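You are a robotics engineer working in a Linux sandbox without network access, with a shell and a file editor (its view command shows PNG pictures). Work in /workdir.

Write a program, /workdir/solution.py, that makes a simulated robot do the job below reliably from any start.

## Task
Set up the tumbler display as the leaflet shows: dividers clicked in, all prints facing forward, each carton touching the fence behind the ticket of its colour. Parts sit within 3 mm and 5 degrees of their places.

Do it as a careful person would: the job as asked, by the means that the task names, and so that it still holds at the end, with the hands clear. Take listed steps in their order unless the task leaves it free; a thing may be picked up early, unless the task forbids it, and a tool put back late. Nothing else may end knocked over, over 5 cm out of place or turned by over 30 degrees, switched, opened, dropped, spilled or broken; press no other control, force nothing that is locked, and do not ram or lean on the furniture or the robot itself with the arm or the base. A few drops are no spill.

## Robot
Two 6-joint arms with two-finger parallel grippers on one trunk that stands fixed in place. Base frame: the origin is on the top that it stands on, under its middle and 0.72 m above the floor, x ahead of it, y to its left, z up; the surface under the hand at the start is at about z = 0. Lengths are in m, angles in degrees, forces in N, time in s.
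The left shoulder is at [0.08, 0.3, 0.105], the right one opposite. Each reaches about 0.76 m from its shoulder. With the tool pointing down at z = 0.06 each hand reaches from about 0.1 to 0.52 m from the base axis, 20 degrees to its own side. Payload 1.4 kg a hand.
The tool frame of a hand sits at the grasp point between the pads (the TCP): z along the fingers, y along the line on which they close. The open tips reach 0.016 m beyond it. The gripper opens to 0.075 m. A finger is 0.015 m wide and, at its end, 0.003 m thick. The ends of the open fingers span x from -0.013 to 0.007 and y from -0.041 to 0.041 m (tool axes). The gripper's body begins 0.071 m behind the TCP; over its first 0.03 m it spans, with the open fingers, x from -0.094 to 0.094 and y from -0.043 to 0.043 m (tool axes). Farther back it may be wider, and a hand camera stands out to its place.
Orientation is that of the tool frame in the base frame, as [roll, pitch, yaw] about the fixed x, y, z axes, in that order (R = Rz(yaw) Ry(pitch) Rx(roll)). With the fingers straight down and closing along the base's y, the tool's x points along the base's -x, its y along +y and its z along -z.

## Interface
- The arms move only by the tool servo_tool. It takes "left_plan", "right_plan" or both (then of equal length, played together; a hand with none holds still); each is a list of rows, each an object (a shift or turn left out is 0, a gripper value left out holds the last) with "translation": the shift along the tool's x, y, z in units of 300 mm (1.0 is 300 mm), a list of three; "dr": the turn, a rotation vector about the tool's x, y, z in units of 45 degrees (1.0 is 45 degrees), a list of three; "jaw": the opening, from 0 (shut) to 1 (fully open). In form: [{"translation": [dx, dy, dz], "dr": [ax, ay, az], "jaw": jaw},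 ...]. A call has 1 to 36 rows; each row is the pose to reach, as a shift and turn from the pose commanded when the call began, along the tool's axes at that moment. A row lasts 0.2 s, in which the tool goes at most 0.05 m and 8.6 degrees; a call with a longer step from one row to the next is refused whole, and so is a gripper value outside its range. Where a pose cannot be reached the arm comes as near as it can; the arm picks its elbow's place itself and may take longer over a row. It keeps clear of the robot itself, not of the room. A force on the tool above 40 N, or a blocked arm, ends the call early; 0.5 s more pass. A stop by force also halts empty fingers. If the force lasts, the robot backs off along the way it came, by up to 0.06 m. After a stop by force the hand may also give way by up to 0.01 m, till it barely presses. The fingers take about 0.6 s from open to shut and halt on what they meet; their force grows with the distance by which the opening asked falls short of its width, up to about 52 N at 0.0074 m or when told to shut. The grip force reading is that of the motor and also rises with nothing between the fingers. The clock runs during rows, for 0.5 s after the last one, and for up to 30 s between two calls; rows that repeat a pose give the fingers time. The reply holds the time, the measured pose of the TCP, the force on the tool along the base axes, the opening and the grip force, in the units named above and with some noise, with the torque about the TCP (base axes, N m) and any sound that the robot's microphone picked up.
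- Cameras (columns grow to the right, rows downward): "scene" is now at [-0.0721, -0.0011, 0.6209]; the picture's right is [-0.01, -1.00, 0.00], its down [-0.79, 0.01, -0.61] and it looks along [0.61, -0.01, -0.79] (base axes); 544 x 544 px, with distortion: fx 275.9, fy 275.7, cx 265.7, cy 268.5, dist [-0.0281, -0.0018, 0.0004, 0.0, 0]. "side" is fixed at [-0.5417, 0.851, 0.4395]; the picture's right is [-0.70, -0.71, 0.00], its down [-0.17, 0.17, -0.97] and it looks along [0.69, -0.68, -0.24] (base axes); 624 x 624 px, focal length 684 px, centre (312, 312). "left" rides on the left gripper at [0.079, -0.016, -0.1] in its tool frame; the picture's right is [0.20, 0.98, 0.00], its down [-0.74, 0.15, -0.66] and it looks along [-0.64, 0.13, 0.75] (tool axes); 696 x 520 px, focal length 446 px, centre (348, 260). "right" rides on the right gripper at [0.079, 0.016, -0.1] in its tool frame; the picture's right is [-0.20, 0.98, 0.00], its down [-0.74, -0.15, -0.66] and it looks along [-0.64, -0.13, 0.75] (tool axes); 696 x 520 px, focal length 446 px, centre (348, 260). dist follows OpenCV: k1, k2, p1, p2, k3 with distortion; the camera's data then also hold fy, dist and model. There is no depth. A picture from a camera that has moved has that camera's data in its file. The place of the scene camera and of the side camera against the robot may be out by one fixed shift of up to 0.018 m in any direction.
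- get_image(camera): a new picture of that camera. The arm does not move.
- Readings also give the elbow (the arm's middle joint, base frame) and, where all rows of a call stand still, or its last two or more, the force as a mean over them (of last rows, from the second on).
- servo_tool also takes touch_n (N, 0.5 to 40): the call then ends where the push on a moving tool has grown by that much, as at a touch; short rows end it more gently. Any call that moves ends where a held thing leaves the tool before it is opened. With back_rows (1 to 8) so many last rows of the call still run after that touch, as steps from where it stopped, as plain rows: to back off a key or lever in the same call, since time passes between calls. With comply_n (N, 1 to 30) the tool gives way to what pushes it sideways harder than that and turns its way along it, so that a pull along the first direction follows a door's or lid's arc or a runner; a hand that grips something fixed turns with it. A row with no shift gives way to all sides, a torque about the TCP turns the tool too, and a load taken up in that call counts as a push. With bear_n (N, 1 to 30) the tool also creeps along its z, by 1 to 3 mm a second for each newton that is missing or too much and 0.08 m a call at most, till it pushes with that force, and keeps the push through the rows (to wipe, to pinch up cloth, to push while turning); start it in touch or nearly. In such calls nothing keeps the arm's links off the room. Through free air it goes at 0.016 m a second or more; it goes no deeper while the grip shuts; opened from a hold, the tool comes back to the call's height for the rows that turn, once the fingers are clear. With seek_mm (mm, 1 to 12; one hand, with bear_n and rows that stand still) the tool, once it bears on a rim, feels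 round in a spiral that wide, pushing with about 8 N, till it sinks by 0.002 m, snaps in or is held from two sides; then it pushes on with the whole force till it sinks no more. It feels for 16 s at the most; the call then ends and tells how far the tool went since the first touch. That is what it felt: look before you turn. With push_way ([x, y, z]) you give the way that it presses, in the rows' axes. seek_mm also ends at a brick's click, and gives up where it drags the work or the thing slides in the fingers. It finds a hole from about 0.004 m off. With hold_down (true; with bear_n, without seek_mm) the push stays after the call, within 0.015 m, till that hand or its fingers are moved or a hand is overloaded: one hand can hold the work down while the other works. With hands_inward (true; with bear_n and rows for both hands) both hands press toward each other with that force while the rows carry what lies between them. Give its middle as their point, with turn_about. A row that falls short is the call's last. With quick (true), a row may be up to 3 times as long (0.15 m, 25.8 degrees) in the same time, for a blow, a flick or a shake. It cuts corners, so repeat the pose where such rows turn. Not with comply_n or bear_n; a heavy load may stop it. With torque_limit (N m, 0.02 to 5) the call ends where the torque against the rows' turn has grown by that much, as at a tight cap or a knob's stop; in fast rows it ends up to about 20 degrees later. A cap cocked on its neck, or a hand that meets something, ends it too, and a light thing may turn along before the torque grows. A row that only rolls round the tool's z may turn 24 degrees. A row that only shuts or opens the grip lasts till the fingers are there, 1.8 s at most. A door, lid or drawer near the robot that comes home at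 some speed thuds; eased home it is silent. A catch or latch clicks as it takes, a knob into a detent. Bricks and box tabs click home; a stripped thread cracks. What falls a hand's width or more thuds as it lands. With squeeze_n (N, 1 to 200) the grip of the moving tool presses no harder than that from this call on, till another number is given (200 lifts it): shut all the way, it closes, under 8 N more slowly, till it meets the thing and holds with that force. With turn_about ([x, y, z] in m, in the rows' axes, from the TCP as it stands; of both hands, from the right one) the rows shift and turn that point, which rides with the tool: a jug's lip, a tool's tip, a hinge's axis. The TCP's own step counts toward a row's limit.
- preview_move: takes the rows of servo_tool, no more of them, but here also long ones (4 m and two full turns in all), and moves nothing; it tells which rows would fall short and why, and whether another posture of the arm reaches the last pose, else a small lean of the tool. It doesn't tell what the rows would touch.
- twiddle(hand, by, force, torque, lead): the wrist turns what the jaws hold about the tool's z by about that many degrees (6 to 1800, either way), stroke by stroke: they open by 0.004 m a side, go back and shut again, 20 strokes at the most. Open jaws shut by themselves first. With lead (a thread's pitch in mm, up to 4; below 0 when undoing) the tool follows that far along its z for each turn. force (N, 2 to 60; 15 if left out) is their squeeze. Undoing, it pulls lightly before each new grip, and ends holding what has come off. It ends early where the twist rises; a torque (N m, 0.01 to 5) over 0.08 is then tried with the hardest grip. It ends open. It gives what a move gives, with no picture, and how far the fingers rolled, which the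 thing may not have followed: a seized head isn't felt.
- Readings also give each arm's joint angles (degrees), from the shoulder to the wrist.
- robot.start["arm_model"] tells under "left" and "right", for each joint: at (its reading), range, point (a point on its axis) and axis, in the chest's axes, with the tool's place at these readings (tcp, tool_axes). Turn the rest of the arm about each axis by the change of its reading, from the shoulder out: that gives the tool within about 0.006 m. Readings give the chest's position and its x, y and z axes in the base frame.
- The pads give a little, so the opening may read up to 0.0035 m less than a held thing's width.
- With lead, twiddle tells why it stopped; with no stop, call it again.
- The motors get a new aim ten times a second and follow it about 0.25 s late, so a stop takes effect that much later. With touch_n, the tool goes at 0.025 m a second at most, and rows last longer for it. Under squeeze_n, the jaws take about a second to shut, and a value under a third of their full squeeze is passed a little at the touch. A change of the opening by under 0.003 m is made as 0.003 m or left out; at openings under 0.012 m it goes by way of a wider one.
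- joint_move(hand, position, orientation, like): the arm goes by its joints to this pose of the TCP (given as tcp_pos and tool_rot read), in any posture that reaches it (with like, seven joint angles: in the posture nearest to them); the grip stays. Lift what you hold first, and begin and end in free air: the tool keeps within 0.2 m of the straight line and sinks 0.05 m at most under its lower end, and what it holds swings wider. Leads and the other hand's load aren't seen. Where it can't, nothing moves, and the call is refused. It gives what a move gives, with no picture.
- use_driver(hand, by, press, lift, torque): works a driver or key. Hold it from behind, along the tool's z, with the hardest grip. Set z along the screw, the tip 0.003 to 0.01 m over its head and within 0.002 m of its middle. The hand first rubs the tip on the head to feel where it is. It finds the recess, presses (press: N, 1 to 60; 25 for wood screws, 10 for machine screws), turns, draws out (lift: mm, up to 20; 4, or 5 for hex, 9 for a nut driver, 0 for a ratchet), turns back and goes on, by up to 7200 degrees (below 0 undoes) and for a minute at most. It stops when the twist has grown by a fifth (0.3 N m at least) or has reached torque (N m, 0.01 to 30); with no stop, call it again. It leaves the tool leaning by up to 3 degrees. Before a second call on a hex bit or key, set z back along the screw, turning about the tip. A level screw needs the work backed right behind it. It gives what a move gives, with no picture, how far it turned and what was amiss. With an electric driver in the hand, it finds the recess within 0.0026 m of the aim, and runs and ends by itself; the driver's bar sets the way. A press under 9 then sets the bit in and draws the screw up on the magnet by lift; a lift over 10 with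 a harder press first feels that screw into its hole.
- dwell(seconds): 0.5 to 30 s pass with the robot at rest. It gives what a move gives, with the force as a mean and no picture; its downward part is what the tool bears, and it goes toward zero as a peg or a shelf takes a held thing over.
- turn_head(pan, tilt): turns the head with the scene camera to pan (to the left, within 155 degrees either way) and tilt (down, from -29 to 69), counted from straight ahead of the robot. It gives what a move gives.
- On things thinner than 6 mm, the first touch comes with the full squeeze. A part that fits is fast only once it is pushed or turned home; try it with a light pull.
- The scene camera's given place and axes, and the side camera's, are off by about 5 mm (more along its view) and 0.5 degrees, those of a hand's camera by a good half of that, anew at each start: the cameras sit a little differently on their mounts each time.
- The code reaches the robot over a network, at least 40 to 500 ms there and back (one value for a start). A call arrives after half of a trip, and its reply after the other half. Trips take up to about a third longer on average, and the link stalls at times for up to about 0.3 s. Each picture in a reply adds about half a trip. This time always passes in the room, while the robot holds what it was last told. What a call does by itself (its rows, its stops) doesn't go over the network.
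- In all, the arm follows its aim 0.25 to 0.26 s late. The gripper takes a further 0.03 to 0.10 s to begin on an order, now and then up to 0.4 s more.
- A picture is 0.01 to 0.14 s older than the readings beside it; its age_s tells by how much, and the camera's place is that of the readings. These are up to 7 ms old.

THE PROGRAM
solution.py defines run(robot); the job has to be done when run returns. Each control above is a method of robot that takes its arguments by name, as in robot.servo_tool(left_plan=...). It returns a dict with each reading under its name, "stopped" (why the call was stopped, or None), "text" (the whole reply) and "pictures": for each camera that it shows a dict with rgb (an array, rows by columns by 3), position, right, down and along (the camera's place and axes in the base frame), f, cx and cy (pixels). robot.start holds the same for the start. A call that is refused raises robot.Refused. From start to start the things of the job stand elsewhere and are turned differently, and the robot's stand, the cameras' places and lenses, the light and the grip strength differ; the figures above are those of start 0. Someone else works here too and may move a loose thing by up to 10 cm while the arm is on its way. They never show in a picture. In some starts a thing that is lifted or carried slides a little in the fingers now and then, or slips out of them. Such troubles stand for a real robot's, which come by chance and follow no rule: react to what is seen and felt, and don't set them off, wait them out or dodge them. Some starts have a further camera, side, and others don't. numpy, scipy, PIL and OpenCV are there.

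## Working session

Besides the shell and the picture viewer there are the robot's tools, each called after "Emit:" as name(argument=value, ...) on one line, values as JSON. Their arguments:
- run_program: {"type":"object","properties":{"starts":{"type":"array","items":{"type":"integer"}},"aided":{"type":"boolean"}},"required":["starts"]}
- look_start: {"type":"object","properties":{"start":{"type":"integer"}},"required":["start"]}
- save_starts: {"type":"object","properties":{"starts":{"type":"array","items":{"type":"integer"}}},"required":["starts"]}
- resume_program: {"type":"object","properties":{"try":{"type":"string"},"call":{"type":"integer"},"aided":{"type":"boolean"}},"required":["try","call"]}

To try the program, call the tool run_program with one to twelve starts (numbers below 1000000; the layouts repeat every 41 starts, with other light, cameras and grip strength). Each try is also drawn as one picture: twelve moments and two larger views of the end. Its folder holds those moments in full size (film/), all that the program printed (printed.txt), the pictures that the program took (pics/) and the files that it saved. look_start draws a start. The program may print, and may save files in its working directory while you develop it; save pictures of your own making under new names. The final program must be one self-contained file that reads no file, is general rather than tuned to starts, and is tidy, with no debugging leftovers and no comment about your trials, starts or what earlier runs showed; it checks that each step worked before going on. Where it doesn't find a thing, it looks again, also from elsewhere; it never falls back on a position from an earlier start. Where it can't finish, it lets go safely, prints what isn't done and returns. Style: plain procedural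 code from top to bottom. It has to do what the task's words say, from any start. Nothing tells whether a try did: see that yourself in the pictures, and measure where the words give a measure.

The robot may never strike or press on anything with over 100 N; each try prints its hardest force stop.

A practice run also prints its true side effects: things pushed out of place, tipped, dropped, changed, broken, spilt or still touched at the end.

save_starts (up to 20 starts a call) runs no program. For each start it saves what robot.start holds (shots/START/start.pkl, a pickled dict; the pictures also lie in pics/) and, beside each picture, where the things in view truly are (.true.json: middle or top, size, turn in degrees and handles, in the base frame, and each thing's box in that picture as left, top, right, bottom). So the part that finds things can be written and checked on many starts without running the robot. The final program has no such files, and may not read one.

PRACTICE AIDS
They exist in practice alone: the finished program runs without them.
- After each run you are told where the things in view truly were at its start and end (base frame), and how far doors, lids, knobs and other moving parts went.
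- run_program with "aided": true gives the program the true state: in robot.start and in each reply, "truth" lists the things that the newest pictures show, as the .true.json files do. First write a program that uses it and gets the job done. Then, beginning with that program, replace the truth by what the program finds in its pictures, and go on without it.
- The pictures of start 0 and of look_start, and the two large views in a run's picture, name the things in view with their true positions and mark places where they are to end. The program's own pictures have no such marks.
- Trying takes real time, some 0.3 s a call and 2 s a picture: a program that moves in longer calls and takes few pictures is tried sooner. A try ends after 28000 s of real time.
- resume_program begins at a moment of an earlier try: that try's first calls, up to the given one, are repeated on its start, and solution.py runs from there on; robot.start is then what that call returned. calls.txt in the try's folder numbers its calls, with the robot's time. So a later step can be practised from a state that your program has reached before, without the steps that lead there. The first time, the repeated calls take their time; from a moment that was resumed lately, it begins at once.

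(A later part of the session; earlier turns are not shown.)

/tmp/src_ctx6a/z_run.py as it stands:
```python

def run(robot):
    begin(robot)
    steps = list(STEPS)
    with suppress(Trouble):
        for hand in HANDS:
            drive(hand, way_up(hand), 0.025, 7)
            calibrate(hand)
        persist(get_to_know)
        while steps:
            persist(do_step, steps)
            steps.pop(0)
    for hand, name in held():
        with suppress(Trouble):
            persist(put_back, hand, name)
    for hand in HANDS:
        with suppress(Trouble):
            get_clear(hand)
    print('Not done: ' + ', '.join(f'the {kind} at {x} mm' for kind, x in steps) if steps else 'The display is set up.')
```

View /workdir/pics/a.png

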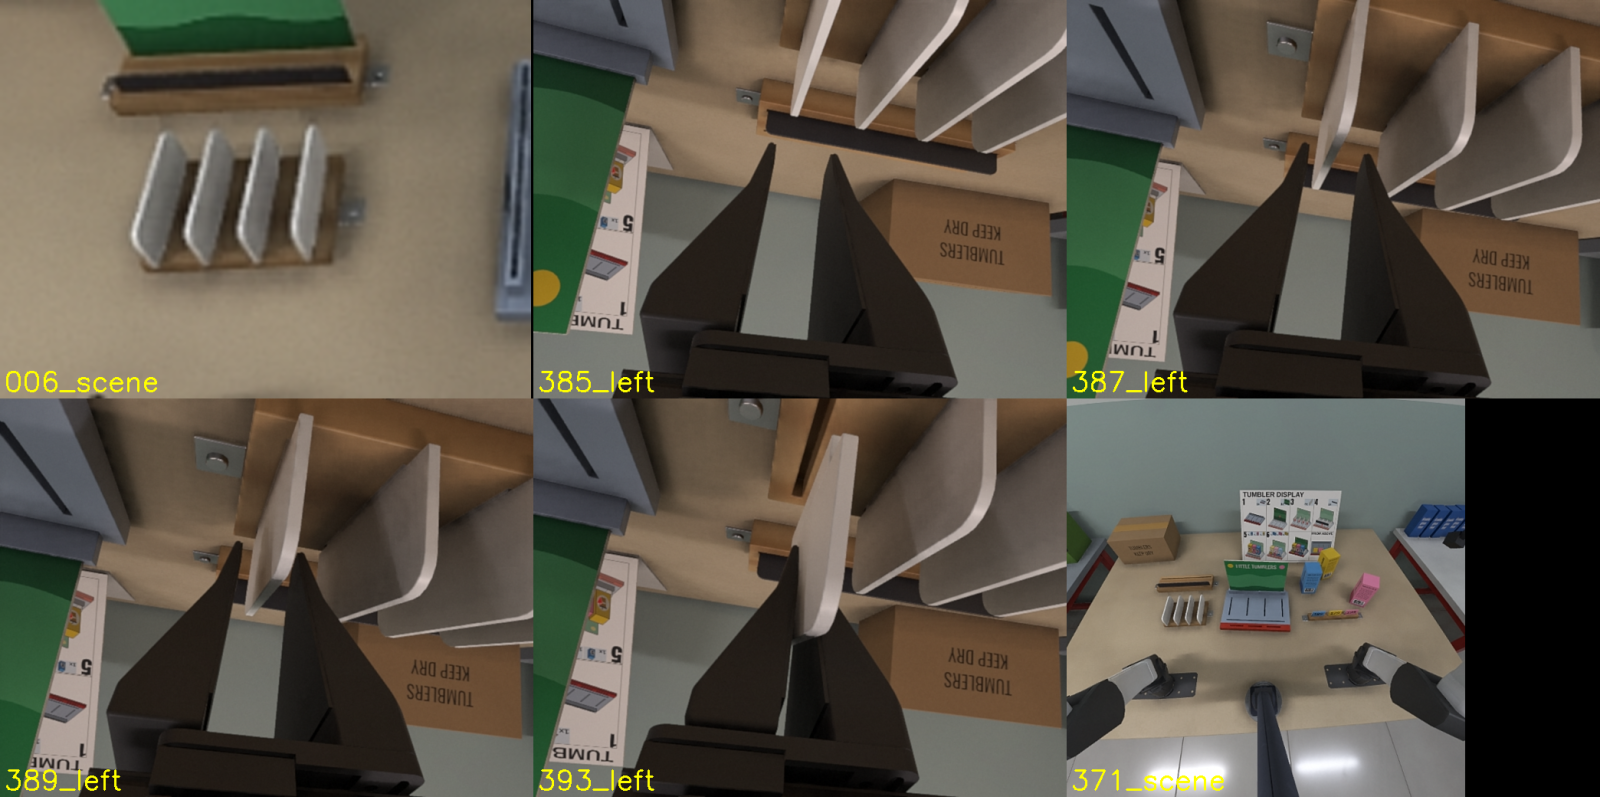

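```bash
cd /workdir; cat src/l_survey.py; cat src/f_search.py
```

```text
# ---------------------------------------------------------------- looking round

CARTONS = [colour + ' carton' for colour in LANES]
# What stands on the table, with its height.
STANDING = {'header rack': 0.2, 'leaflet stand': 0.27, 'deck': 0.04, 'divider rack': 0.07,
            **dict.fromkeys(CARTONS, 0.13), 'ticket rack': 0.05}


def begin(robot):
    """Sets up what is known of the robot itself."""
    WORLD['robot'] = robot
    for hand in HANDS:
        ARMS[hand] = dict(bias=np.zeros(6), slot=new_slot(), lead=np.zeros(6), trim=np.zeros(6), heard='', away=None,
                          K=make_view(robot.start['pictures'][hand])['K'])
        WORLD['errors'][ARMS[hand]['slot'], ARMS[hand]['slot']] = np.diag(JOINT_ERRORS ** 2)
        set_thing(hand + ' base', None, shift(*MOUNT[hand]), [0] * 6)
        set_thing(hand + ' camera', hand, camera_mount(hand), (3, 3, 3, 0.3, 0.3, 0.3))
        set_thing(hand + ' fingers', hand, np.eye(4), [0] * 6, shape=finger_shape(hand, OPENING))
    set_thing('mast', None, np.eye(4), (9, 9, 9, 0, 0, 0))
    set_thing('head', 'mast', make_view(robot.start['pictures']['scene'])['T'], [0] * 6)
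    set_thing('scene camera', 'head', np.eye(4), (3, 3, 5, 0.5, 0.5, 0.5))
    read(robot.start)
    for arm in ARMS.values():
        arm['aim'] = arm['seen'] = arm['q']


def way_up(hand):
    """A way to the parking place that needs no knowledge of the room: the fingertips rise straight up first."""
    start = pose_of(hand)
    heights, tilts = np.meshgrid(np.linspace(0, 0.24 - start[2, 3], 30), np.arange(60) * DEG, indexing='ij')
    q = ik(hand, shift(z=heights) @ start @ turn(1, -tilts))
    way = q[np.arange(30), (np.minimum(slack(q), 3) - tilts).argmax(1)]
    way = np.vstack([true_angles(hand), way[slack(way) > 0]])
    return np.vstack([way, np.linspace(way[-1], PARKED[hand], 60)[1:]])


def calibrate(hand):
    """Finds where a hand's camera sits from how it sees the fingers."""
    view = take_view(hand)
    locate({**view, 'free': view['bare']}, hand + ' fingers')


def missing():
    names = [*STANDING, *(name for name, thing in THINGS.items() if thing['kind'] in TELLING)]
    return [name for name in names if name not in THINGS or THINGS[name].get('lost') and THINGS[name]['on'] is None]


def find(view, name, least=0.35):
    """Looks for a thing anywhere on the table, or round where it was; a rack comes with its parts.
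    A carton that was lost may have fallen over; a plate lies on the table, on a rack or where it was laid.
    Tells whether it was found with at least this rating. A weaker fit is kept as a hint where to look, and will do
    once a hand's camera bears it out."""
    known, kind = name in THINGS, kind_of(name)
    area = (pose_of(name)[:2, 3], 0.25 + 0.2 * len(THINGS[name].get('decoys', []))) if known else ((0.3, 0), 0.75)
    rests, sizes = [np.eye(4)] + [LYING['carton']] * (known and name in CARTONS), (50, 50, 0.1, 0.02, 0.02, 10)
    if kind in TELLING:
        rests = shift(z=[0, 0.021] + [pose_of(name)[2, 3]] * int(pose_of(name)[2, 3] > 0.1)) @ LYING[kind]
        rests = [*rests, *rests @ turn(2, np.pi)] if kind == 'ticket' else rests
        sizes = (50, 50, 10, 7, 7, 10)
    rating, T = max((search(view, name, rest, *area) for rest in rests), key=lambda pair: pair[0])
    if rating < (least if known else 0.2):
        return False
    borne_out = any(hinted == name and norm(at - T[:3, 3]) < 0.012 for hinted, at in WORLD['hints'])
    if rating < least and (view['camera'] == 'scene camera' or not borne_out):
        WORLD['hints'].append((name, T[:3, 3]))
        return False
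    set_thing(name, None, T, sizes, kind=kind, shape=SHAPES[kind])
    if name in CARTONS:
        THINGS[name].update(colour=name.split()[0], votes=np.zeros(4))
    for part, at in {} if known else RACKS.get(name, {}).items():
        set_thing(part, name, at, IN_SLOT, kind=part.split()[0], shape=SHAPES[part.split()[0]])
        if 'ticket' in part:
            THINGS[part].update(votes=np.zeros(4), paints=np.zeros(3))
    THINGS[name]['lost'] = not locate(view, name, False)
    for part in [name] + riders_of(name):
        if 'votes' in THINGS[part]:
            read_print(view, part)
    return not THINGS[name]['lost']


def nearer_first(point):
    return sorted(HANDS, key=lambda hand: norm(point[:2] - BASE[hand][:2]))


def survey():
    """Finds what is missing: with the head, which turns if need be, and where that can't see, with a free hand."""
    robot, (pan, tilt) = WORLD['robot'], WORLD['robot'].start['head pan, tilt']
    WORLD['hints'] = []
    for swing in (0, 30, -30):
        if missing():
            if swing:
                robot.turn_head(pan=pan + swing, tilt=tilt)
            view = take_view('scene')
            for name in missing():
                find(view, name)
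            if swing:
                robot.turn_head(pan=pan, tilt=tilt)
    table, view = spots(range(75, 600, 25), range(-650, 651, 25), [20]), None
    table = table[np.min([norm(table - BASE[hand], axis=1) for hand in HANDS], 0) < 0.55]
    table = table[gap(table[:, None], 0, obstacles(*missing())[1:]) > 0]
    need = np.where(gap(table[:, None], 0, boxes_of(set(missing()) & set(THINGS))) < 0.1, 8.0, 1.0)
    for _ in range(12):
        if set(missing()) <= {'leaflet stand'}:
            break
        need[visible(view or take_view('scene'), table)] *= 0.25
        around = norm(table[:, None] - table, axis=2) < 0.08
        hints = sum(norm(table - at, axis=1) < 0.08 for name, at in WORLD['hints'] if name in missing())
        k = (around @ (need * (1 + 20 * hints))).argmax()
        need[around[k]] *= 0.4
        set_thing('spot', None, shift(*table[k, :2]), [0] * 6, shape=SHAPES['spot'])
        WORLD['unknown'] = [box(shift(0.65), (1000, 2000, max(STANDING.get(name, 0.04) for name in missing()) / MM))]
        for hand in nearer_first(table[k]):
            if not riders_of(hand) and watch(hand, 'spot'):
                view = take_view(hand)
                for name in sorted(set(STANDING) & set(THINGS), key=lambda name: name in missing()):
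                    if THINGS[name]['on'] is None and locate(view, name):
                        THINGS[name]['lost'] = False
                for name in missing():
                    find(view, name)
                park(hand)
                break
        WORLD['unknown'] = []
    if 'leaflet stand' in THINGS:
        THINGS['leaflet stand']['lost'] = False
    for name in set(missing()) - {'leaflet stand'}:
        raise Trouble(f'the {name} is nowhere to be seen')


def inspect(name, hands, facing=ANYHOW):
    """Takes a close look at a thing with the first of these hands that can. Tells whether it was seen."""
    for hand in hands:
        if not riders_of(hand):
            base = THINGS[name]['on']
            if base in HANDS:
                base = None
            else:
                park(other(hand))
            if watch(hand, name, *[base] * bool(base), facing=facing):
                parts = [part for part in riders_of(base or name) if 'votes' in THINGS[part] and part != name]
                return name in look([hand], *[base] * bool(base), name, *parts)
    return False


def read_tickets():
    """Looks at the tickets in their rack for their colours and their fronts. Tells whether the colours are clear."""
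    tickets = list(RACKS['ticket rack'])
    for name in riders_of('ticket rack') * 2:
        if THINGS[name]['votes'].max() < 0.25 or THINGS[name]['paints'].max() < 0.5:
            inspect(name, nearer_first(pose_of(name)[:3, 3]), FACE_ON)
    usual = np.sign(sum(THINGS[name]['votes'] for name in tickets))
    paints = np.array([THINGS[name]['paints'] for name in tickets])
    colours = linear_sum_assignment(-paints)[1]
    for name, colour in zip(tickets, colours):
        THINGS[name].update(colour=list(LANES)[colour], votes=THINGS[name]['votes'] + 0.2 * usual)
        face_front(name)
        DEV.say('  ticket', name, THINGS[name]['colour'], g(THINGS[name]['paints']), g(THINGS[name]['votes'], 2))  #D
    return np.median(paints[range(3), colours]) > 0.4


def get_to_know():
    """Looks closely at all things of the job, for their exact places, their colours and their fronts."""
    survey()
    for hand in HANDS:
        inspect('deck', [hand])
    for name in ('divider rack', 'header rack', 'ticket rack'):
        hands = nearer_first(pose_of(name)[:3, 3])
        if not inspect(name, hands, FACE_ON if name == 'ticket rack' else ANYHOW):
            inspect(name, hands[::-1])
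    read_tickets()

# ---------------------------------------------------------------- finding things anywhere on the table

# Ranges of hue (degrees) and of saturation. For the racks' wood, the least saturation counts from the table's.
PAINTS = {'green': (100, 165, 0.3, 1), 'red': (345, 16, 0.45, 1), 'slate': (185, 275, 0.03, 0.33),
          'yellow': (39, 64, 0.48, 1), 'pink': (310, 358, 0.2, 0.7), 'blue': (192, 225, 0.33, 1),
          'wood': (18, 38, 0.08, 0.85), 'table': (15, 55, 0.17, 0.5), 'bare': (15, 55, 0.17, 0.85),
          'white': (0, 359.9, 0, 0.2)}


def spots(xs, ys, zs):
    return np.array(np.meshgrid(xs, ys, zs)).reshape(3, -1).T * MM


# Points that tell a plate's top from its foot, for they don't show its paint: the notches beside a divider's tab,
# the fence's round corners, a ticket's price.
TELLING = {'divider': spots((-49, -45, 45, 49), (-2, 2), (3, 6)), 'fence': spots((-104.3, 104.3), (-1.5, 1.5), [35.3]),
           'ticket': spots(range(-16, 17, 2), [0], range(22, 32, 2))}


def kind_of(name):
    return 'carton' if 'carton' in name else THINGS[name]['kind'] if name in THINGS else name


def paints_of(plate):
    """The paints of a plate's front and of its back."""
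    usual = [THINGS[plate].get('colour', 'white'), 'white']
    return {'fence': ['slate', 'slate'], 'header': ['green', 'white']}.get(plate, usual)


def marks_of(name, rest):
    """Points on a thing with the paints that they show, in equal shares. The first set is the most telling.
    A carton may rest on any of its faces."""
    if 'carton' in name:
        heights = (30, 60, 90, 118)
        points = carry(rest, np.vstack([spots((-22, 0, 22), (-22, 0, 22), [125.2]),
                                        spots((-28.2, 28.2), (-23, 23), heights),
                                        spots((-23, 23), (-28.2, 28.2), heights)]))
        top = points[:, 2] > points[:, 2].max() - 0.003
        return [([name.split()[0]], points[top]), ([name.split()[0]], points[~top])]
    if kind_of(name) in TELLING:
        length, thick, height = SIZE[kind_of(name)]
        xs, zs = np.linspace(-0.4, 0.4, 5) * length, np.array([0.2, 0.5, 0.8]) * height
        around = np.vstack([spots(xs, [0], (-8, height + 8)), spots((-length / 2 - 8, length / 2 + 8), [0], zs)])
        back = int(rest[2, 1] > 0.5)
        face = spots(xs, [(back - 0.5) * (thick + 0.4)], zs)
        return [([paints_of(name)[back]], carry(rest, face)), (['bare'], carry(rest, around))]
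    tickets = np.add.outer((-62, 0, 62), (-19, 0, 19)).ravel()
    return {'deck': [(['red'], spots(range(-115, 116, 23), (-82, -68), [18.2])),
                     (['slate'], spots((-115, -66, 0, 66, 115), (-40, -10, 20, 50), [18.2]))],
            'header rack': [(['green'], spots(range(-96, 97, 32), [-2.2], (50, 85, 120, 150, 188))),
                            (['wood'], spots(range(-105, 106, 35), (-58.2, -22), [21.2]))],
            'divider rack': [(['wood'], np.vstack([spots((-50.2, 50.2), range(-70, 71, 20), [10]),
                                                   spots((-30, 0, 30), (-70, -40, 0, 40, 70), [15.7])])),
                             (['white'], spots((-42, 0, 42), (-60, -20, 20, 60), [62.2])),
                             (['table'], np.vstack([spots((-75, 75), (-60, 0, 60), [1]),
                                                    spots((-30, 30), (-105, 105), [1])]))],
            'ticket rack': [(list(LANES), np.vstack([spots(tickets, (-1.7, 1.7), (20, 39)),
                                                     spots(tickets, [0], [43.2])])),
                            (['wood'], np.vstack([spots(range(-90, 91, 30), (-13.2, 13.2), [8]),
                                                  spots(range(-90, 91, 30), (-8, 8), [15.2])]))],
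            'leaflet stand': [(['white'], carry(LEAFLET_LEAN, spots(range(-200, 201, 50), [-2], range(15, 300, 46)))),
                              (['table'], np.vstack([spots(range(-200, 201, 40), [-20], [1]),
                                                     spots((-230, 230), (0, 20), [1])]))]}[name]


def painted(view, paints):
    """Where the picture shows one of these paints."""
    hue, saturation, value = cv2.split(cv2.cvtColor(view['rgb'] / 255, cv2.COLOR_RGB2HSV))
    out = np.zeros(hue.shape, bool)
    for paint in paints:
        first, last, least, most = PAINTS[paint]
        if paint == 'wood':
            least += min(0.36, np.percentile(np.r_[0.3, saturation[painted(view, ['table'])]], 80))
        out |= (((hue - first) % 360 <= (last - first) % 360) & (saturation >= least) & (saturation <= most)
                & (value > np.median(value) * (0.6 if paint == 'white' else 0.2)))
    return out


def edge_match(view, uv, normals, reach):
    """From 1 for points on an edge of their direction in the picture to 0 for those a reach away."""
    ways = np.rint(np.arctan2(normals[..., 1], normals[..., 0]) * WAYS / np.pi).astype(int) % WAYS
    far = pixel(view['far'].transpose(1, 2, 0), uv)
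    return np.maximum(0, 1 - np.take_along_axis(far, ways[..., None], -1)[..., 0] / reach)


def guesses(view, model, marks, near, within):
    """Poses on the table, not far from a point, at which the marks fall on their paints and the model on edges."""
    camera, masks = pose_of(view['camera']), [painted(view, paints) for paints, _ in marks]
    pixels = np.argwhere(masks[0] & (view['free'] > 1))[:, ::-1]
    pixels = pixels[RANDOM.integers(len(pixels), size=100000)] if len(pixels) else pixels
    rays = np.c_[pixels, np.ones(len(pixels))] @ inv(view['K']).T @ camera[:3, :3].T
    yaw = RANDOM.uniform(-np.pi, np.pi, len(rays))
    points = marks[0][1][RANDOM.integers(len(marks[0][1]), size=len(rays))]
    lengths = (points[:, 2] - camera[2, 3]) / np.minimum(rays[:, 2], -0.01)
    tries = np.c_[(camera[:3, 3] + rays * lengths[:, None] - carry(turn(2, yaw), points[:, None])[:, 0])[:, :2], yaw]
    tries = tries[norm(tries[:, :2] - near, axis=1) < within][:20000]
    some = RANDOM.permutation(np.flatnonzero(model['points'][:, 2] > 0.002))[:60]
    ends = np.array([model['points'][some], model['points'][some] + model['ways'][some] * 2 * MM], np.float32)
    for reach in (12, 8, 5) if len(tries) else ():
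        if reach < 12:
            noise = RANDOM.normal(size=(60 * len(tries), 3)) * reach * (MM, MM, DEG)
            tries = np.vstack([tries, np.repeat(tries, 60, 0) + noise])
        poses = (inv(camera) @ place(*tries.T)).astype(np.float32)
        uv, ahead = (project(view, carry(poses, points)) for points in ends)
        score = 0.1 + edge_match(view, uv, (ahead - uv)[..., ::-1] * (1, -1), reach).mean(1)
        for mask, (_, points) in zip(masks, marks):
            points = carry(poses, points.astype(np.float32))
            uv = project(view, points)
            score *= (0.05 + np.where(points[..., 2] < pixel(view['free'], uv), pixel(mask, uv), 0.3).mean(1)) ** 0.7
        rest, tries = tries[np.argsort(-score)[:3000]], []
        while len(rest) and len(tries) < 60:
            tries.append(rest[0])
            apart = rest - rest[0]
            rest = rest[np.hypot(norm(apart[:, :2], axis=1) / 0.015, wrap(apart[:, 2]) / 0.3) > 1]
        tries = np.array(tries)
    return place(*tries.T)


def search(view, name, rest, near, within):
    """Looks for a thing that rests on the table in a certain way, within a distance of a point.
    Gives how well the best pose fits, from 0 to 1, and that pose."""
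    camera, marks, kind = pose_of(view['camera']), marks_of(name, rest), kind_of(name)
    riders = riders_of(name)
    solids = [(SHAPES[kind], rest)] + [(THINGS[part]['shape'], THINGS[part]['at']) for part in riders]
    if name not in THINGS:
        solids += [(SHAPES[part.split()[0]], at) for part, at in RACKS.get(name, {}).items()]
    model, own = joined(solids), [box(at, *part) for solid, at in solids for part in solid['blocks']]
    others = boxes_of([thing for thing in THINGS if thing != name and thing not in riders])
    masks, found = [np.dstack([painted(view, [paint]) for paint in paints]) for paints, _ in marks], []

    def rating(T, share=None):
        boxes, seen_as = own + [(to_box @ T, half) for to_box, half in others], inv(camera) @ T
        if share is None:
            k, uv, normals = in_sight(view, model, seen_as, boxes)
            share = edge_match(view, uv, normals, 6).sum() / (len(k) + 10)
        for mask, (_, points) in zip(masks, marks):
            at = carry(seen_as, points)
            uv = project(view, at)
            seen = (at[:, 2] < pixel(view['free'], uv)) & ~hidden(points, inv(seen_as)[:3, 3], boxes)
            hits = (pixel(mask, uv[seen]).sum(0) * mask.shape[2] + 0.3) / (seen.sum() + 1.5)
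            share *= np.minimum(hits, 1).prod() ** (1 / len(marks) / len(hits))
        return share

    def fits_in(T):
        if kind not in TELLING:
            return gap(carry(T, model['points'][::9]), 0, others) > -0.015
        alike = THINGS[name].get('decoys', []) + [box(pose_of('deck'), (258, 180, 90), (0, 0, -20))] * (kind == 'fence')
        return gap(carry(T, model['points']), 0, others + alike) > -0.004

    for T in sorted(filter(fits_in, guesses(view, model, marks, near, within)), key=rating, reverse=True)[:6]:
        spread = np.diag([8 * MM, 8 * MM, 3 * MM, 1 * DEG, 1 * DEG, 7 * DEG])
        around = [(to_box @ T, half) for to_box, half in others]
        z, _, share, seen = fit(view, model, inv(camera) @ T, spread, own + around)
        T = T @ nudge(spread @ z)
        level = place(*T[:2, 3], yaw_of(T))
        if kind not in TELLING or fits_in(level):
            found.append((rating(T, share * seen / (seen + 10)), level @ rest))
    DEV.say('  find', name, rest[2, 2] < 0.5, g(sorted([x[0] for x in found])[::-1][:3], 2), found and f(max(found, key=lambda pair: pair[0])[1]))  #D
    return max(found, key=lambda pair: pair[0], default=(0, None))


def visible(view, points):
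    """Which of these points (base frame) the camera sees."""
    camera = pose_of(view['camera'])
    at = carry(inv(camera), points)
    in_view = (at[:, 2] > 0.02) & (at[:, 2] < pixel(view['free'], project(view, at)))
    return in_view & ~hidden(points, camera[:3, 3], boxes_of(THINGS))


def shown(view, points):
    """The pixels of those of these points that the camera sees."""
    return project(view, carry(inv(pose_of(view['camera'])), points[visible(view, points)]))


def shows_face(view, name):
    """Tells whether a view shows a standing plate's paint where its upper half should be."""
    length, thick, height = SIZE[kind_of(name)]
    points = spots(np.linspace(-0.42, 0.42, 8) * length, (-thick / 2 - 0.2, thick / 2 + 0.2),
                   (0.6 * height, 0.9 * height))
    return pixel(painted(view, paints_of(name)), shown(view, carry(pose_of(name), points))).sum() > 5


def read_print(view, name):
    """Adds what a view shows of a carton or a ticket to the votes for which of its four sides is the front.
    A carton has a pale oval in front and a bar code at the back; a ticket has a dark price in front, and a colour."""
    thing = THINGS[name]
    for side in range(0, 4, 1 if thing['kind'] == 'carton' else 2):
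        face = pose_of(name) @ turn(2, side * 90 * DEG) @ shift(y=-(SIZE[thing['kind']][1] / 2 + 0.2) * MM)
        eye = (inv(face) @ pose_of(view['camera']))[:3, 3]
        if -eye[1] < 0.25 * norm(eye):
            continue
        if thing['kind'] == 'ticket':
            uv = shown(view, carry(face, spots(range(-18, 19, 2), [0], range(17, 34, 2))))
            if len(uv) > 100 and thing['on'] == 'ticket rack':
                thing['paints'] += [pixel(painted(view, [paint]), uv).mean() for paint in LANES]
                dark, light = np.percentile(pixel(view['rgb'], uv).sum(1), (8, 75))
                if np.ptp(uv, axis=0).min() > 14:
                    thing['votes'][[side, 2 - side]] += np.array([2, -2]) * (0.6 - dark / light)
            continue
        tints = [np.log(pixel(view['rgb'], shown(view, carry(face, spots(xs, [0], zs)))) + 8) for xs, zs in
                 (((-20, -14, 14, 20), (96, 101, 118)), ((-18, 18), (45, 52, 59, 66)), ((-15, -5, 5, 15), (13, 17)))]
        plain, oval, bars = (tint - tint.mean(1, keepdims=True) for tint in tints)
        for front, patch in ((side, oval), ((side + 2) % 4, bars)):
            if len(plain) > 2 and len(patch) > 2:
                paint = np.median(plain, 0)
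                paleness = np.clip(1 - patch @ paint / (paint @ paint), 0, 0.8).mean()
                thing['votes'][front] += (paleness - 0.3) * len(patch) / 8


def read_ends(view, name):
    """How clearly a view shows that a carton's frame has its foot at the right end: there, the print isn't plain."""
    vote = 0
    for side in range(4):
        face = pose_of(name) @ turn(2, side * 90 * DEG) @ shift(y=-0.0282)
        eye = (inv(face) @ pose_of(view['camera']))[:3, 3]
        patches = [((-25, 25), (38, 40, 42, 83, 85, 87))] + [(range(-12, 13, 3), (z - 2, z, z + 2)) for z in (26, 99)]
        plain, *ends = [np.log(pixel(view['rgb'], shown(view, carry(face, spots(xs, [0], zs)))) + 8)
                        for xs, zs in patches]
        for sign, end in zip((1, -1), ends):
            if -eye[1] > 0.25 * norm(eye) and len(plain) > 3 and len(end) > 7:
                vote += sign * (np.percentile(norm(end - np.median(plain, 0), axis=1), 35) - 0.3)
    return vote


def read_top(view, name):
    """How clearly a view shows that a plate's frame has its top at the right edge."""
    (length, _, height), telling = SIZE[kind_of(name)], TELLING[kind_of(name)]
    face = spots(np.linspace(-0.4, 0.4, 9) * length, [0], np.linspace(0.2, 0.8, 5) * height)
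    uv = [project(view, carry(inv(pose_of(view['camera'])) @ pose_of(name), points))
          for points in (telling, telling * (1, 1, -1) + (0, 0, height * MM), face)]
    there, mirrored, plain = (np.log(pixel(view['rgb'], at) + 8) for at in uv)
    odd = norm(there - np.median(plain, 0), axis=1) - norm(mirrored - np.median(plain, 0), axis=1)
    return (odd * (pixel(view['free'], uv[0]) > 1) * (pixel(view['free'], uv[1]) > 1)).mean()


def face_front(name):
    """Turns a carton's or a ticket's frame to its front, as the votes stand. Tells whether they are clear."""
    thing = THINGS[name]
    front = thing['votes'].argmax()
    if front:
        displace(name, (0, 0, 0, 0, 0, front * 90 * DEG), ON_TABLE if thing['kind'] == 'carton' else IN_SLOT)
        thing['votes'] = np.roll(thing['votes'], -front)
    return thing['votes'][0] > thing['votes'][1:].max() + 0.3
```

```bash
cd /workdir; cat src/d_belief.py; cat src/m_steps.py; cat src/z_run.py
```

```text
# ---------------------------------------------------------------- what is known of the room
# A Kalman filter holds the errors of the arms and the poses of the cameras and the things.
# Each thing rides on another ('on'): on the table (None), a rack, the deck or a hand.

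THINGS = {}
ARMS = {}
WORLD = {'robot': None, 'errors': np.zeros((0, 0)), 'unknown': [], 'hints': [], 'stuck': []}
JOINT_ERRORS = np.array([0.8, 0.7, 1.2, 1.6, 1.4, 2.6]) * DEG
JOINT_DRIFT = np.array([0.2, 0.2, 0.25, 0.35, 0.35, 0.35]) * DEG
# Usual doubts, in mm along and degrees about the three axes.
TOOL_DRIFT = (3.5, 3.5, 3.5, 0, 0, 0)
IN_HAND = (1.0, 0.3, 1.0, 0.3, 1.0, 0.3)
SLID = (8, 0.3, 10, 0.5, 7, 0.5)
SWUNG = (12, 0.3, 12, 0.5, 25, 0.5)
ON_TABLE = (2, 2, 0, 0, 0, 1.5)
IN_SLOT = (0.5, 0.5, 0.5, 2.5, 0.5, 0.3)
# Mass (kg) and its middle for the links, by the frame that they ride in; how far each joint bends for a N m.
MASSES = {1: (1.5, (0, 0, 0.13)), 2: (1.0, (-0.02, 0, 0.13)), 3: (0.45, (-0.04, 0, 0.04)), 5: (0.9, (0, 0, 0.05))}
FLEX = np.array([0.05, 0.06, 0.2, 0.3, 0.5, 0.5]) * DEG


def new_slot():
    WORLD['errors'] = np.pad(WORLD['errors'], (0, 6))
    return slice(len(WORLD['errors']) - 6, len(WORLD['errors']))


def doubt(name, sizes):
    """Adds to the uncertainty of a thing: mm along and degrees about its own axes; on the table, the base frame's."""
    thing = THINGS[name]
    A = np.kron(np.eye(2), thing['at'][:3, :3].T) if thing['on'] is None else np.eye(6)
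    WORLD['errors'][thing['slot'], thing['slot']] += A @ np.diag((np.array(sizes) * np.repeat([MM, DEG], 3)) ** 2) @ A.T


def set_thing(name, on, at, sizes, **more):
    """Puts a thing at a pose on another, with this uncertainty."""
    if name not in THINGS:
        THINGS[name] = {'slot': new_slot(), 'shape': None, 'kind': None}
    THINGS[name].update(on=on, at=at, **more)
    WORLD['errors'][THINGS[name]['slot']] = WORLD['errors'][:, THINGS[name]['slot']] = 0
    doubt(name, sizes)


def displace(name, v, sizes):
    """Allows for a thing having been moved by about v, along and about its own axes."""
    THINGS[name]['at'] = THINGS[name]['at'] @ nudge(v)
    doubt(name, sizes)


def sag(hand, q):
    """How far the joints bend, unseen by their motors, under the arm's weight."""
    frames, J = joint_frames(hand, q), jacobian(hand, q)
    torque = np.zeros(np.shape(q))
    for k, (mass, middle) in MASSES.items():
        lever = carry(frames[k], np.array([middle])) - frames[6][..., None, :3, 3]
        rise = J[..., 2, :] + J[..., 3, :] * lever[..., 1] - J[..., 4, :] * lever[..., 0]
        torque -= 9.81 * mass * rise * (np.arange(6) <= k)
    return FLEX * torque


def true_angles(hand):
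    return ARMS[hand]['q'] + ARMS[hand]['bias'] + sag(hand, ARMS[hand]['q'])


def motor_angles(hand, q):
    return q - ARMS[hand]['bias'] - sag(hand, q)


def pose_of(name):
    if name is None:
        return np.eye(4)
    if name in HANDS:
        return fk(name, true_angles(name))
    return pose_of(THINGS[name]['on']) @ THINGS[name]['at']


def outward(T):
    """Turns small shifts and turns in the frame T into those of the outer frame."""
    R = T[:3, :3]
    return np.block([[R, np.cross(T[:3, 3], R.T).T], [np.zeros((3, 3)), R]])


def errors_of(name):
    """How each error in the filter shifts and turns a thing, in the base frame."""
    if name is None:
        return np.zeros((6, len(WORLD['errors'])))
    if name in HANDS:
        A = errors_of(name + ' base')
        A[:, ARMS[name]['slot']] = outward(shift(*pose_of(name)[:3, 3])) @ jacobian(name, true_angles(name))
        return A
    A = errors_of(THINGS[name]['on'])
    A[:, THINGS[name]['slot']] = outward(pose_of(name))
    return A


def boxes_of(names):
    return [box(pose_of(name), *part) for name in names if THINGS[name]['shape']
            for part in THINGS[name]['shape']['blocks']]


def riders_of(name):
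    return [part for part, thing in THINGS.items() if thing['on'] == name and thing['kind']]


def slid(name, sizes):
    """Allows for a held part having moved between the pads, by mm and degrees along the tool's axes."""
    A, slot = outward(inv(THINGS[name]['at'])), THINGS[name]['slot']
    WORLD['errors'][slot, slot] += A @ np.diag((np.array(sizes) * np.repeat([MM, DEG], 3)) ** 2) @ A.T


def locate(view, name, widely=True):
    """Looks for a thing in a view, near where it should be, and learns from it. Tells whether it is there.
    A held part counts as having slid if it fits clearly better that way."""
    camera, here = view['camera'], pose_of(name)
    T = inv(pose_of(camera)) @ here
    A = outward(inv(here)) @ (errors_of(name) - errors_of(camera))
    boxes = [(to_box @ here, half) for to_box, half in boxes_of(THINGS)]
    model = joined([(THINGS[name]['shape'], np.eye(4))]
                   + [(THINGS[part]['shape'], THINGS[part]['at']) for part in riders_of(name) if name != 'deck'])
    fits = []
    for sliding in (False, True):
        P = WORLD['errors'].copy()
        spread = np.linalg.cholesky(A @ P @ A.T + np.diag(np.repeat([0.05 * MM, 0.03 * DEG], 3) ** 2))
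        if widely:
            z, info, share, seen = fit(view, model, T, spread, boxes)
        else:
            z, info, share, seen = refine(view, model, T, spread, np.zeros(6), boxes)
        score = share - (0.003 + 0.35 / (seen + 8)) * z @ z - sliding * (0.04 + 7 / (seen + 1))
        fits.append((score, P, spread, z, info, share, seen))
        if sliding or THINGS[name]['on'] not in HANDS or not THINGS[name]['kind'] or fits[0][0] > 0.88:
            break
        slid(name, SLID)
    _, P, spread, z, info, share, seen = max(fits, key=lambda f: f[0])
    found = (share - 0.45) * seen ** 0.5 >= 1.6 and seen >= 18 and z @ z < 40
    WORLD['errors'] = fits[0][1]
    DEV.located(view, name + '~' * (P is not fits[0][1]), model, T, T @ nudge(spread @ z), boxes, share, seen, z, found)  #D
    if found:
        gain = P @ A.T @ inv(spread).T
        for _ in range(2):
            left = twist(inv(T) @ (T @ nudge(spread @ z))) - twist(inv(T) @ inv(pose_of(camera)) @ pose_of(name))
            change = gain @ np.linalg.solve(spread, left)
            for thing in THINGS.values():
                thing['at'] = thing['at'] @ nudge(change[thing['slot']])
            for hand, arm in ARMS.items():
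                arm['bias'], BASE[hand] = arm['bias'] + change[arm['slot']], pose_of(hand + ' base')[:3, 3]
        WORLD['errors'] = P - gain @ (np.eye(6) - inv(info)) @ gain.T
    return found


def take_view(eye):
    """A picture from the scene camera or from a hand's. An arm's errors drift as it moves."""
    view = make_view(WORLD['robot'].get_image(camera=eye)['pictures'][eye])
    view['camera'], view['bare'] = eye + ' camera', view['free'].copy()
    if eye in HANDS:
        ARMS[eye]['q'] = read_angles(eye, view['T'] @ inv(camera_mount(eye)), ARMS[eye]['q'])
        mask_fingers(view, THINGS[view['camera']]['at'], ARMS[eye]['width'])
    else:
        THINGS['head']['at'] = view['T']
    for hand, arm in ARMS.items():
        moved = norm(arm['q'] - arm['seen']) / DEG
        share = 0.15 * (moved > 0.2) + min(1, moved / 30)
        WORLD['errors'][arm['slot'], arm['slot']] += np.diag(JOINT_DRIFT ** 2) * share
        doubt(hand + ' base', np.multiply(TOOL_DRIFT, min(1, moved / 30) * share ** 0.5))
        arm['seen'] = arm['q']
        if hand != eye:
            centres, radii = arm_balls(hand, true_angles(hand), hand_balls(hand, arm['width']))
            mask_balls(view, carry(inv(pose_of(view['camera'])), centres), radii)
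    return view

# ---------------------------------------------------------------- the steps


def held():
    """The hands that hold a part, each with that part."""
    return [(hand, name) for hand in HANDS for name in riders_of(hand)]


def ease_of_held(hand, name, places):
    """How easily a held part gets to each of these places with the grip that the hand has on it."""
    kind, grasp = THINGS[name]['kind'], (inv(THINGS[name]['at'])[None], 0, ARMS[hand]['away'][None])
    if pinched(name):
        return ease_to_pinch(hand, name, places @ grasp[0]) * has_room(name, places)
    tools = setting(kind, places[:, None], grasp)
    return ease(hand, tools, HANDLING[kind]['loose'], obstacles(), PRESS.get(kind))[:, 0]


def set_in(hand, name, base, goal, depth):
    set_thing('place', base, goal, [0] * 6, depth=depth)
    THINGS[name].update(home=goal, nudges=0)
    park(other(hand))
    {'carton': shelve, 'ticket': insert_ticket}.get(THINGS[name]['kind'], insert)(hand, name)


def in_rack(hand, name):
    """The rack of a held plate, its place there and the depth of that slot; None if the hand can't bring it there."""
    for rack in [rack for rack, slots in RACKS.items() if name in slots]:
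        places = RACKS[rack][name] @ turn(2, [0, np.pi])
        eases = ease_of_held(hand, name, pose_of(rack) @ places)
        if eases.max() > 0:
            return rack, places[eases.argmax()], SHAPES[rack]['blocks'][0][0][2] * MM - places[0, 2, 3]
    return None


def lay_down(hand, name):
    """Puts a held part on a free spot of the table; on its side, if it can't be stood there."""
    look_at_held(hand, name)
    places = free_places(name)
    if ease_of_held(hand, name, places).max() <= 0:
        places = np.concatenate([places, on_a_side(name, places)])
    set_down(hand, name, places[ease_of_held(hand, name, places).argmax()])


def put_back(hand, name):
    """Puts a held part back: a plate in its rack if the hand gets there, else on the table."""
    DEV.say('PUT BACK', name)  #D
    if in_rack(hand, name):
        set_in(hand, name, *in_rack(hand, name))
    else:
        lay_down(hand, name)


def fetch(kind, x):
    """Takes a part for a step. A carton that no grasp brings straight to its place is turned on the table first."""
    goals, aside = homes(kind, x), []
    for turns in range(6):
        for name in parts_for(kind, x) * 3 * (kind == 'carton'):
            if not face_front(name):
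                inspect(name, nearer_first(pose_of(name)[:3, 3]), FACE_ON)
                face_front(name)
        plans = {name: best_grasp(name, pose_of('deck') @ goals) for name in parts_for(kind, x)}
        name = max(plans, key=lambda name: plans[name][0] + 9 * (THINGS[name]['on'] == 'deck'))
        score, hand, chosen, _ = plans[name]
        if kind != 'carton' or in_lane(name) or score > 0.5 or turns == 5:
            break
        spot, better = free_spot(name, pose_of('deck') @ goals[0])
        if better > score + 0.2:
            move_carton(name, spot)
        elif score > -1 or not make_room(name, 0.16, aside):
            break
    DEV.say('PLAN', name, x, score, hand, f(GRASPS[kind][0][chosen]))  #D
    if score < -1:
        raise Trouble(f'no hand can bring the {name} to its place')
    park(other(hand))
    take(hand, name, chosen)


def check_table():
    """Looks whether the loose things still stand where they were, and finds them again if they don't."""
    view = take_view('scene')
    for name in ['deck', 'leaflet stand'] + CARTONS:
        if name in THINGS and THINGS[name]['on'] is None and not locate(view, name):
            THINGS[name]['lost'] |= visible(view, carry(pose_of(name), marks_of(name, np.eye(4))[0][1])).mean() > 0.5
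    survey()


def do_step(steps):
    """Does the first of these steps of the leaflet."""
    kind, x = steps[0]
    goals = homes(kind, x)
    check_table()
    for hand, name in held():
        if pinched(name):
            pass_on(hand, name)
    for name in filter(lies, parts_for(kind, x)):
        if kind in PINCHES and not held():
            pick_up(name, pose_of('deck') @ goals)
    for hand, name in held():
        if kind == 'carton':
            face_front(name)
        THINGS[name]['retries'] += 1
        awkward = THINGS[name]['retries'] > 2 or ease_of_held(hand, name, pose_of('deck') @ goals).max() <= 0
        if name not in parts_for(kind, x) or awkward and (name in CARTONS or in_rack(hand, name)):
            put_back(hand, name)
    for name in parts_for(kind, x):
        if kind == 'ticket' and THINGS[name]['on'] == 'deck':
            straighten(name)
            return THINGS[name].update(done=steps[0])
    if not held():
        for name in filter(lies, CARTONS):
            stand_up(name)
        if kind == 'ticket' and len(riders_of('ticket rack')) == 3 and not read_tickets():
            for name in riders_of('ticket rack') + ['ticket rack']:
                del THINGS[name]
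            raise Trouble('the tickets are not where they seemed to be')
        arrange(steps)
        fetch(kind, x)
    hand, name = held()[0]
    goal = goals[ease_of_held(hand, name, pose_of('deck') @ goals).argmax()]
    set_in(hand, name, 'deck', goal, HANDLING[kind]['depth'])
    THINGS[name].update(done=steps[0], home=goals[0])
    DEV.say('DONE', name, f(offset(name)))  #D


def review(*kinds):
    """Looks over the parts of these kinds, and stands upright what leans. Gives the steps to be done again."""
    check_table()
    for kind in kinds:
        names = [name for name, thing in THINGS.items() if thing['kind'] == kind and thing.get('done')]
        for name in names if kind in NUDGES else ():
            straighten(name)
        wrong = [name for name in names if kind not in NUDGES and not check_seat(name)]
        DEV.say('REVIEW', kind, wrong)  #D
        if wrong:
            return [THINGS[name].pop('done') for name in wrong]
    return []


def get_clear(hand):
    """Takes a hand away from its work and parks it. It keeps what it holds, but for a carton in its lane."""
    arm = ARMS[hand]
    with suppress(*troubles()):
        for name in riders_of(hand):
            rise = 0.018 - pose_of(name)[2, 3] if in_lane(name) else max(0.005, 0.06 - pose_of(name)[2, 3])
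            glide(hand, [shift(z=rise) @ pose_of(hand)])
            if in_lane(name):
                set_thing(name, 'deck', inv(pose_of('deck')) @ pose_of(name), (3, 5, 3, 3, 3, 3))
        if not riders_of(hand) and arm['away'] is not None:
            let_go(hand, min(OPENING, arm['width'] + 0.015))
    with suppress(*troubles()):
        park(hand)


def back_in_seat(name):
    """Looks whether a lost plate is in the slot where it last was. An empty slot has its edges, but not its paint."""
    (base, seat), fell, looks = THINGS[name]['seat'], THINGS[name]['at'], []
    for hand in nearer_first(pose_of(base)[:3, 3]) * 3:
        if not riders_of(hand) and looks.count(False) < 2:
            park(other(hand))
            set_thing(name, base, seat, IN_SLOT)
            watching = watch(hand, name, base, facing=FACE_ON)
            set_thing(name, None, pose_of(name), ON_TABLE)
            if watching and look([hand], base):
                set_thing(name, base, seat, IN_SLOT)
                looks.append(shows_face(take_view(hand), name) and name in look([hand], name))
                DEV.say('  in seat', name, hand, looks)  #D
                if sum(looks) == 2:
                    return THINGS[name].update(lost=False)
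    set_thing(name, None, fell, ON_TABLE)
    for hand in HANDS:
        park(hand)


def recover():
    """Gets the hands clear after something went wrong, and finds again what is lost."""
    WORLD['unknown'] = []
    for hand in sorted(HANDS, key=lambda hand: ARMS[hand]['away'] is not None):
        get_clear(hand)
    for _, name in held():
        THINGS[name]['lost'] = False
        slid(name, SLID)
    for name, thing in list(THINGS.items()):
        if thing.get('lost') and thing['on'] is None and thing.get('seat'):
            back_in_seat(name)
    check_table()
    for name in [name for name, thing in THINGS.items() if thing.get('lost') and name not in missing()]:
        thing, hands = THINGS[name], nearer_first(pose_of(name)[:3, 3])
        doubt(name, (3, 1, 5, 5, 3, 1))
        thing['lost'] = not (inspect(name, hands) or inspect(name, hands[::-1]))
        if thing['lost'] and thing['on'] and thing['kind'] in TELLING and not thing.get('done'):
            set_thing(name, None, pose_of(name), ON_TABLE, seat=(thing['on'], thing['at']))
        if thing['lost'] and thing['on'] is None:
            lose(name)


def persist(action, *arguments):
    """Does something, and after trouble tries it again."""
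    for attempt in range(8):
        try:
            if attempt:
                recover()
            return action(*arguments)
        except troubles() as trouble:
            print('Trouble:', trouble)
            last = trouble
    raise Trouble(last)

def set_up(steps):
    """Works off the steps. The display is looked over once the cartons are in, and again at the end."""
    for hand in HANDS:
        drive(hand, way_up(hand), 0.025, 7)
        calibrate(hand)
    persist(get_to_know)
    for _ in range(2 * len(STEPS)):
        persist(do_step, steps)
        if steps.pop(0)[0] == 'carton' and steps == STEPS[-3:]:
            steps[:0] = persist(review, 'fence', 'carton')
        if not steps:
            steps[:0] = persist(review, 'carton', 'header', 'fence', 'ticket', 'carton')
        if not steps:
            return
    raise Trouble('parts keep coming out of place')


def run(robot):
    begin(robot)
    steps = list(STEPS)
    try:
        set_up(steps)
        print('The display is set up.')
    except troubles() as trouble:
        left = ', '.join(f'the {kind} at {x} mm' for kind, x in steps)
        print(f'Not done: {left or "the last check"} ({trouble}).')
    for hand, _ in held():
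        get_clear(hand)
    for action in (put_back, lay_down):
        with suppress(Trouble):
            persist(lambda: [action(hand, name) for hand, name in held()])
    for hand in HANDS:
        get_clear(hand)
```

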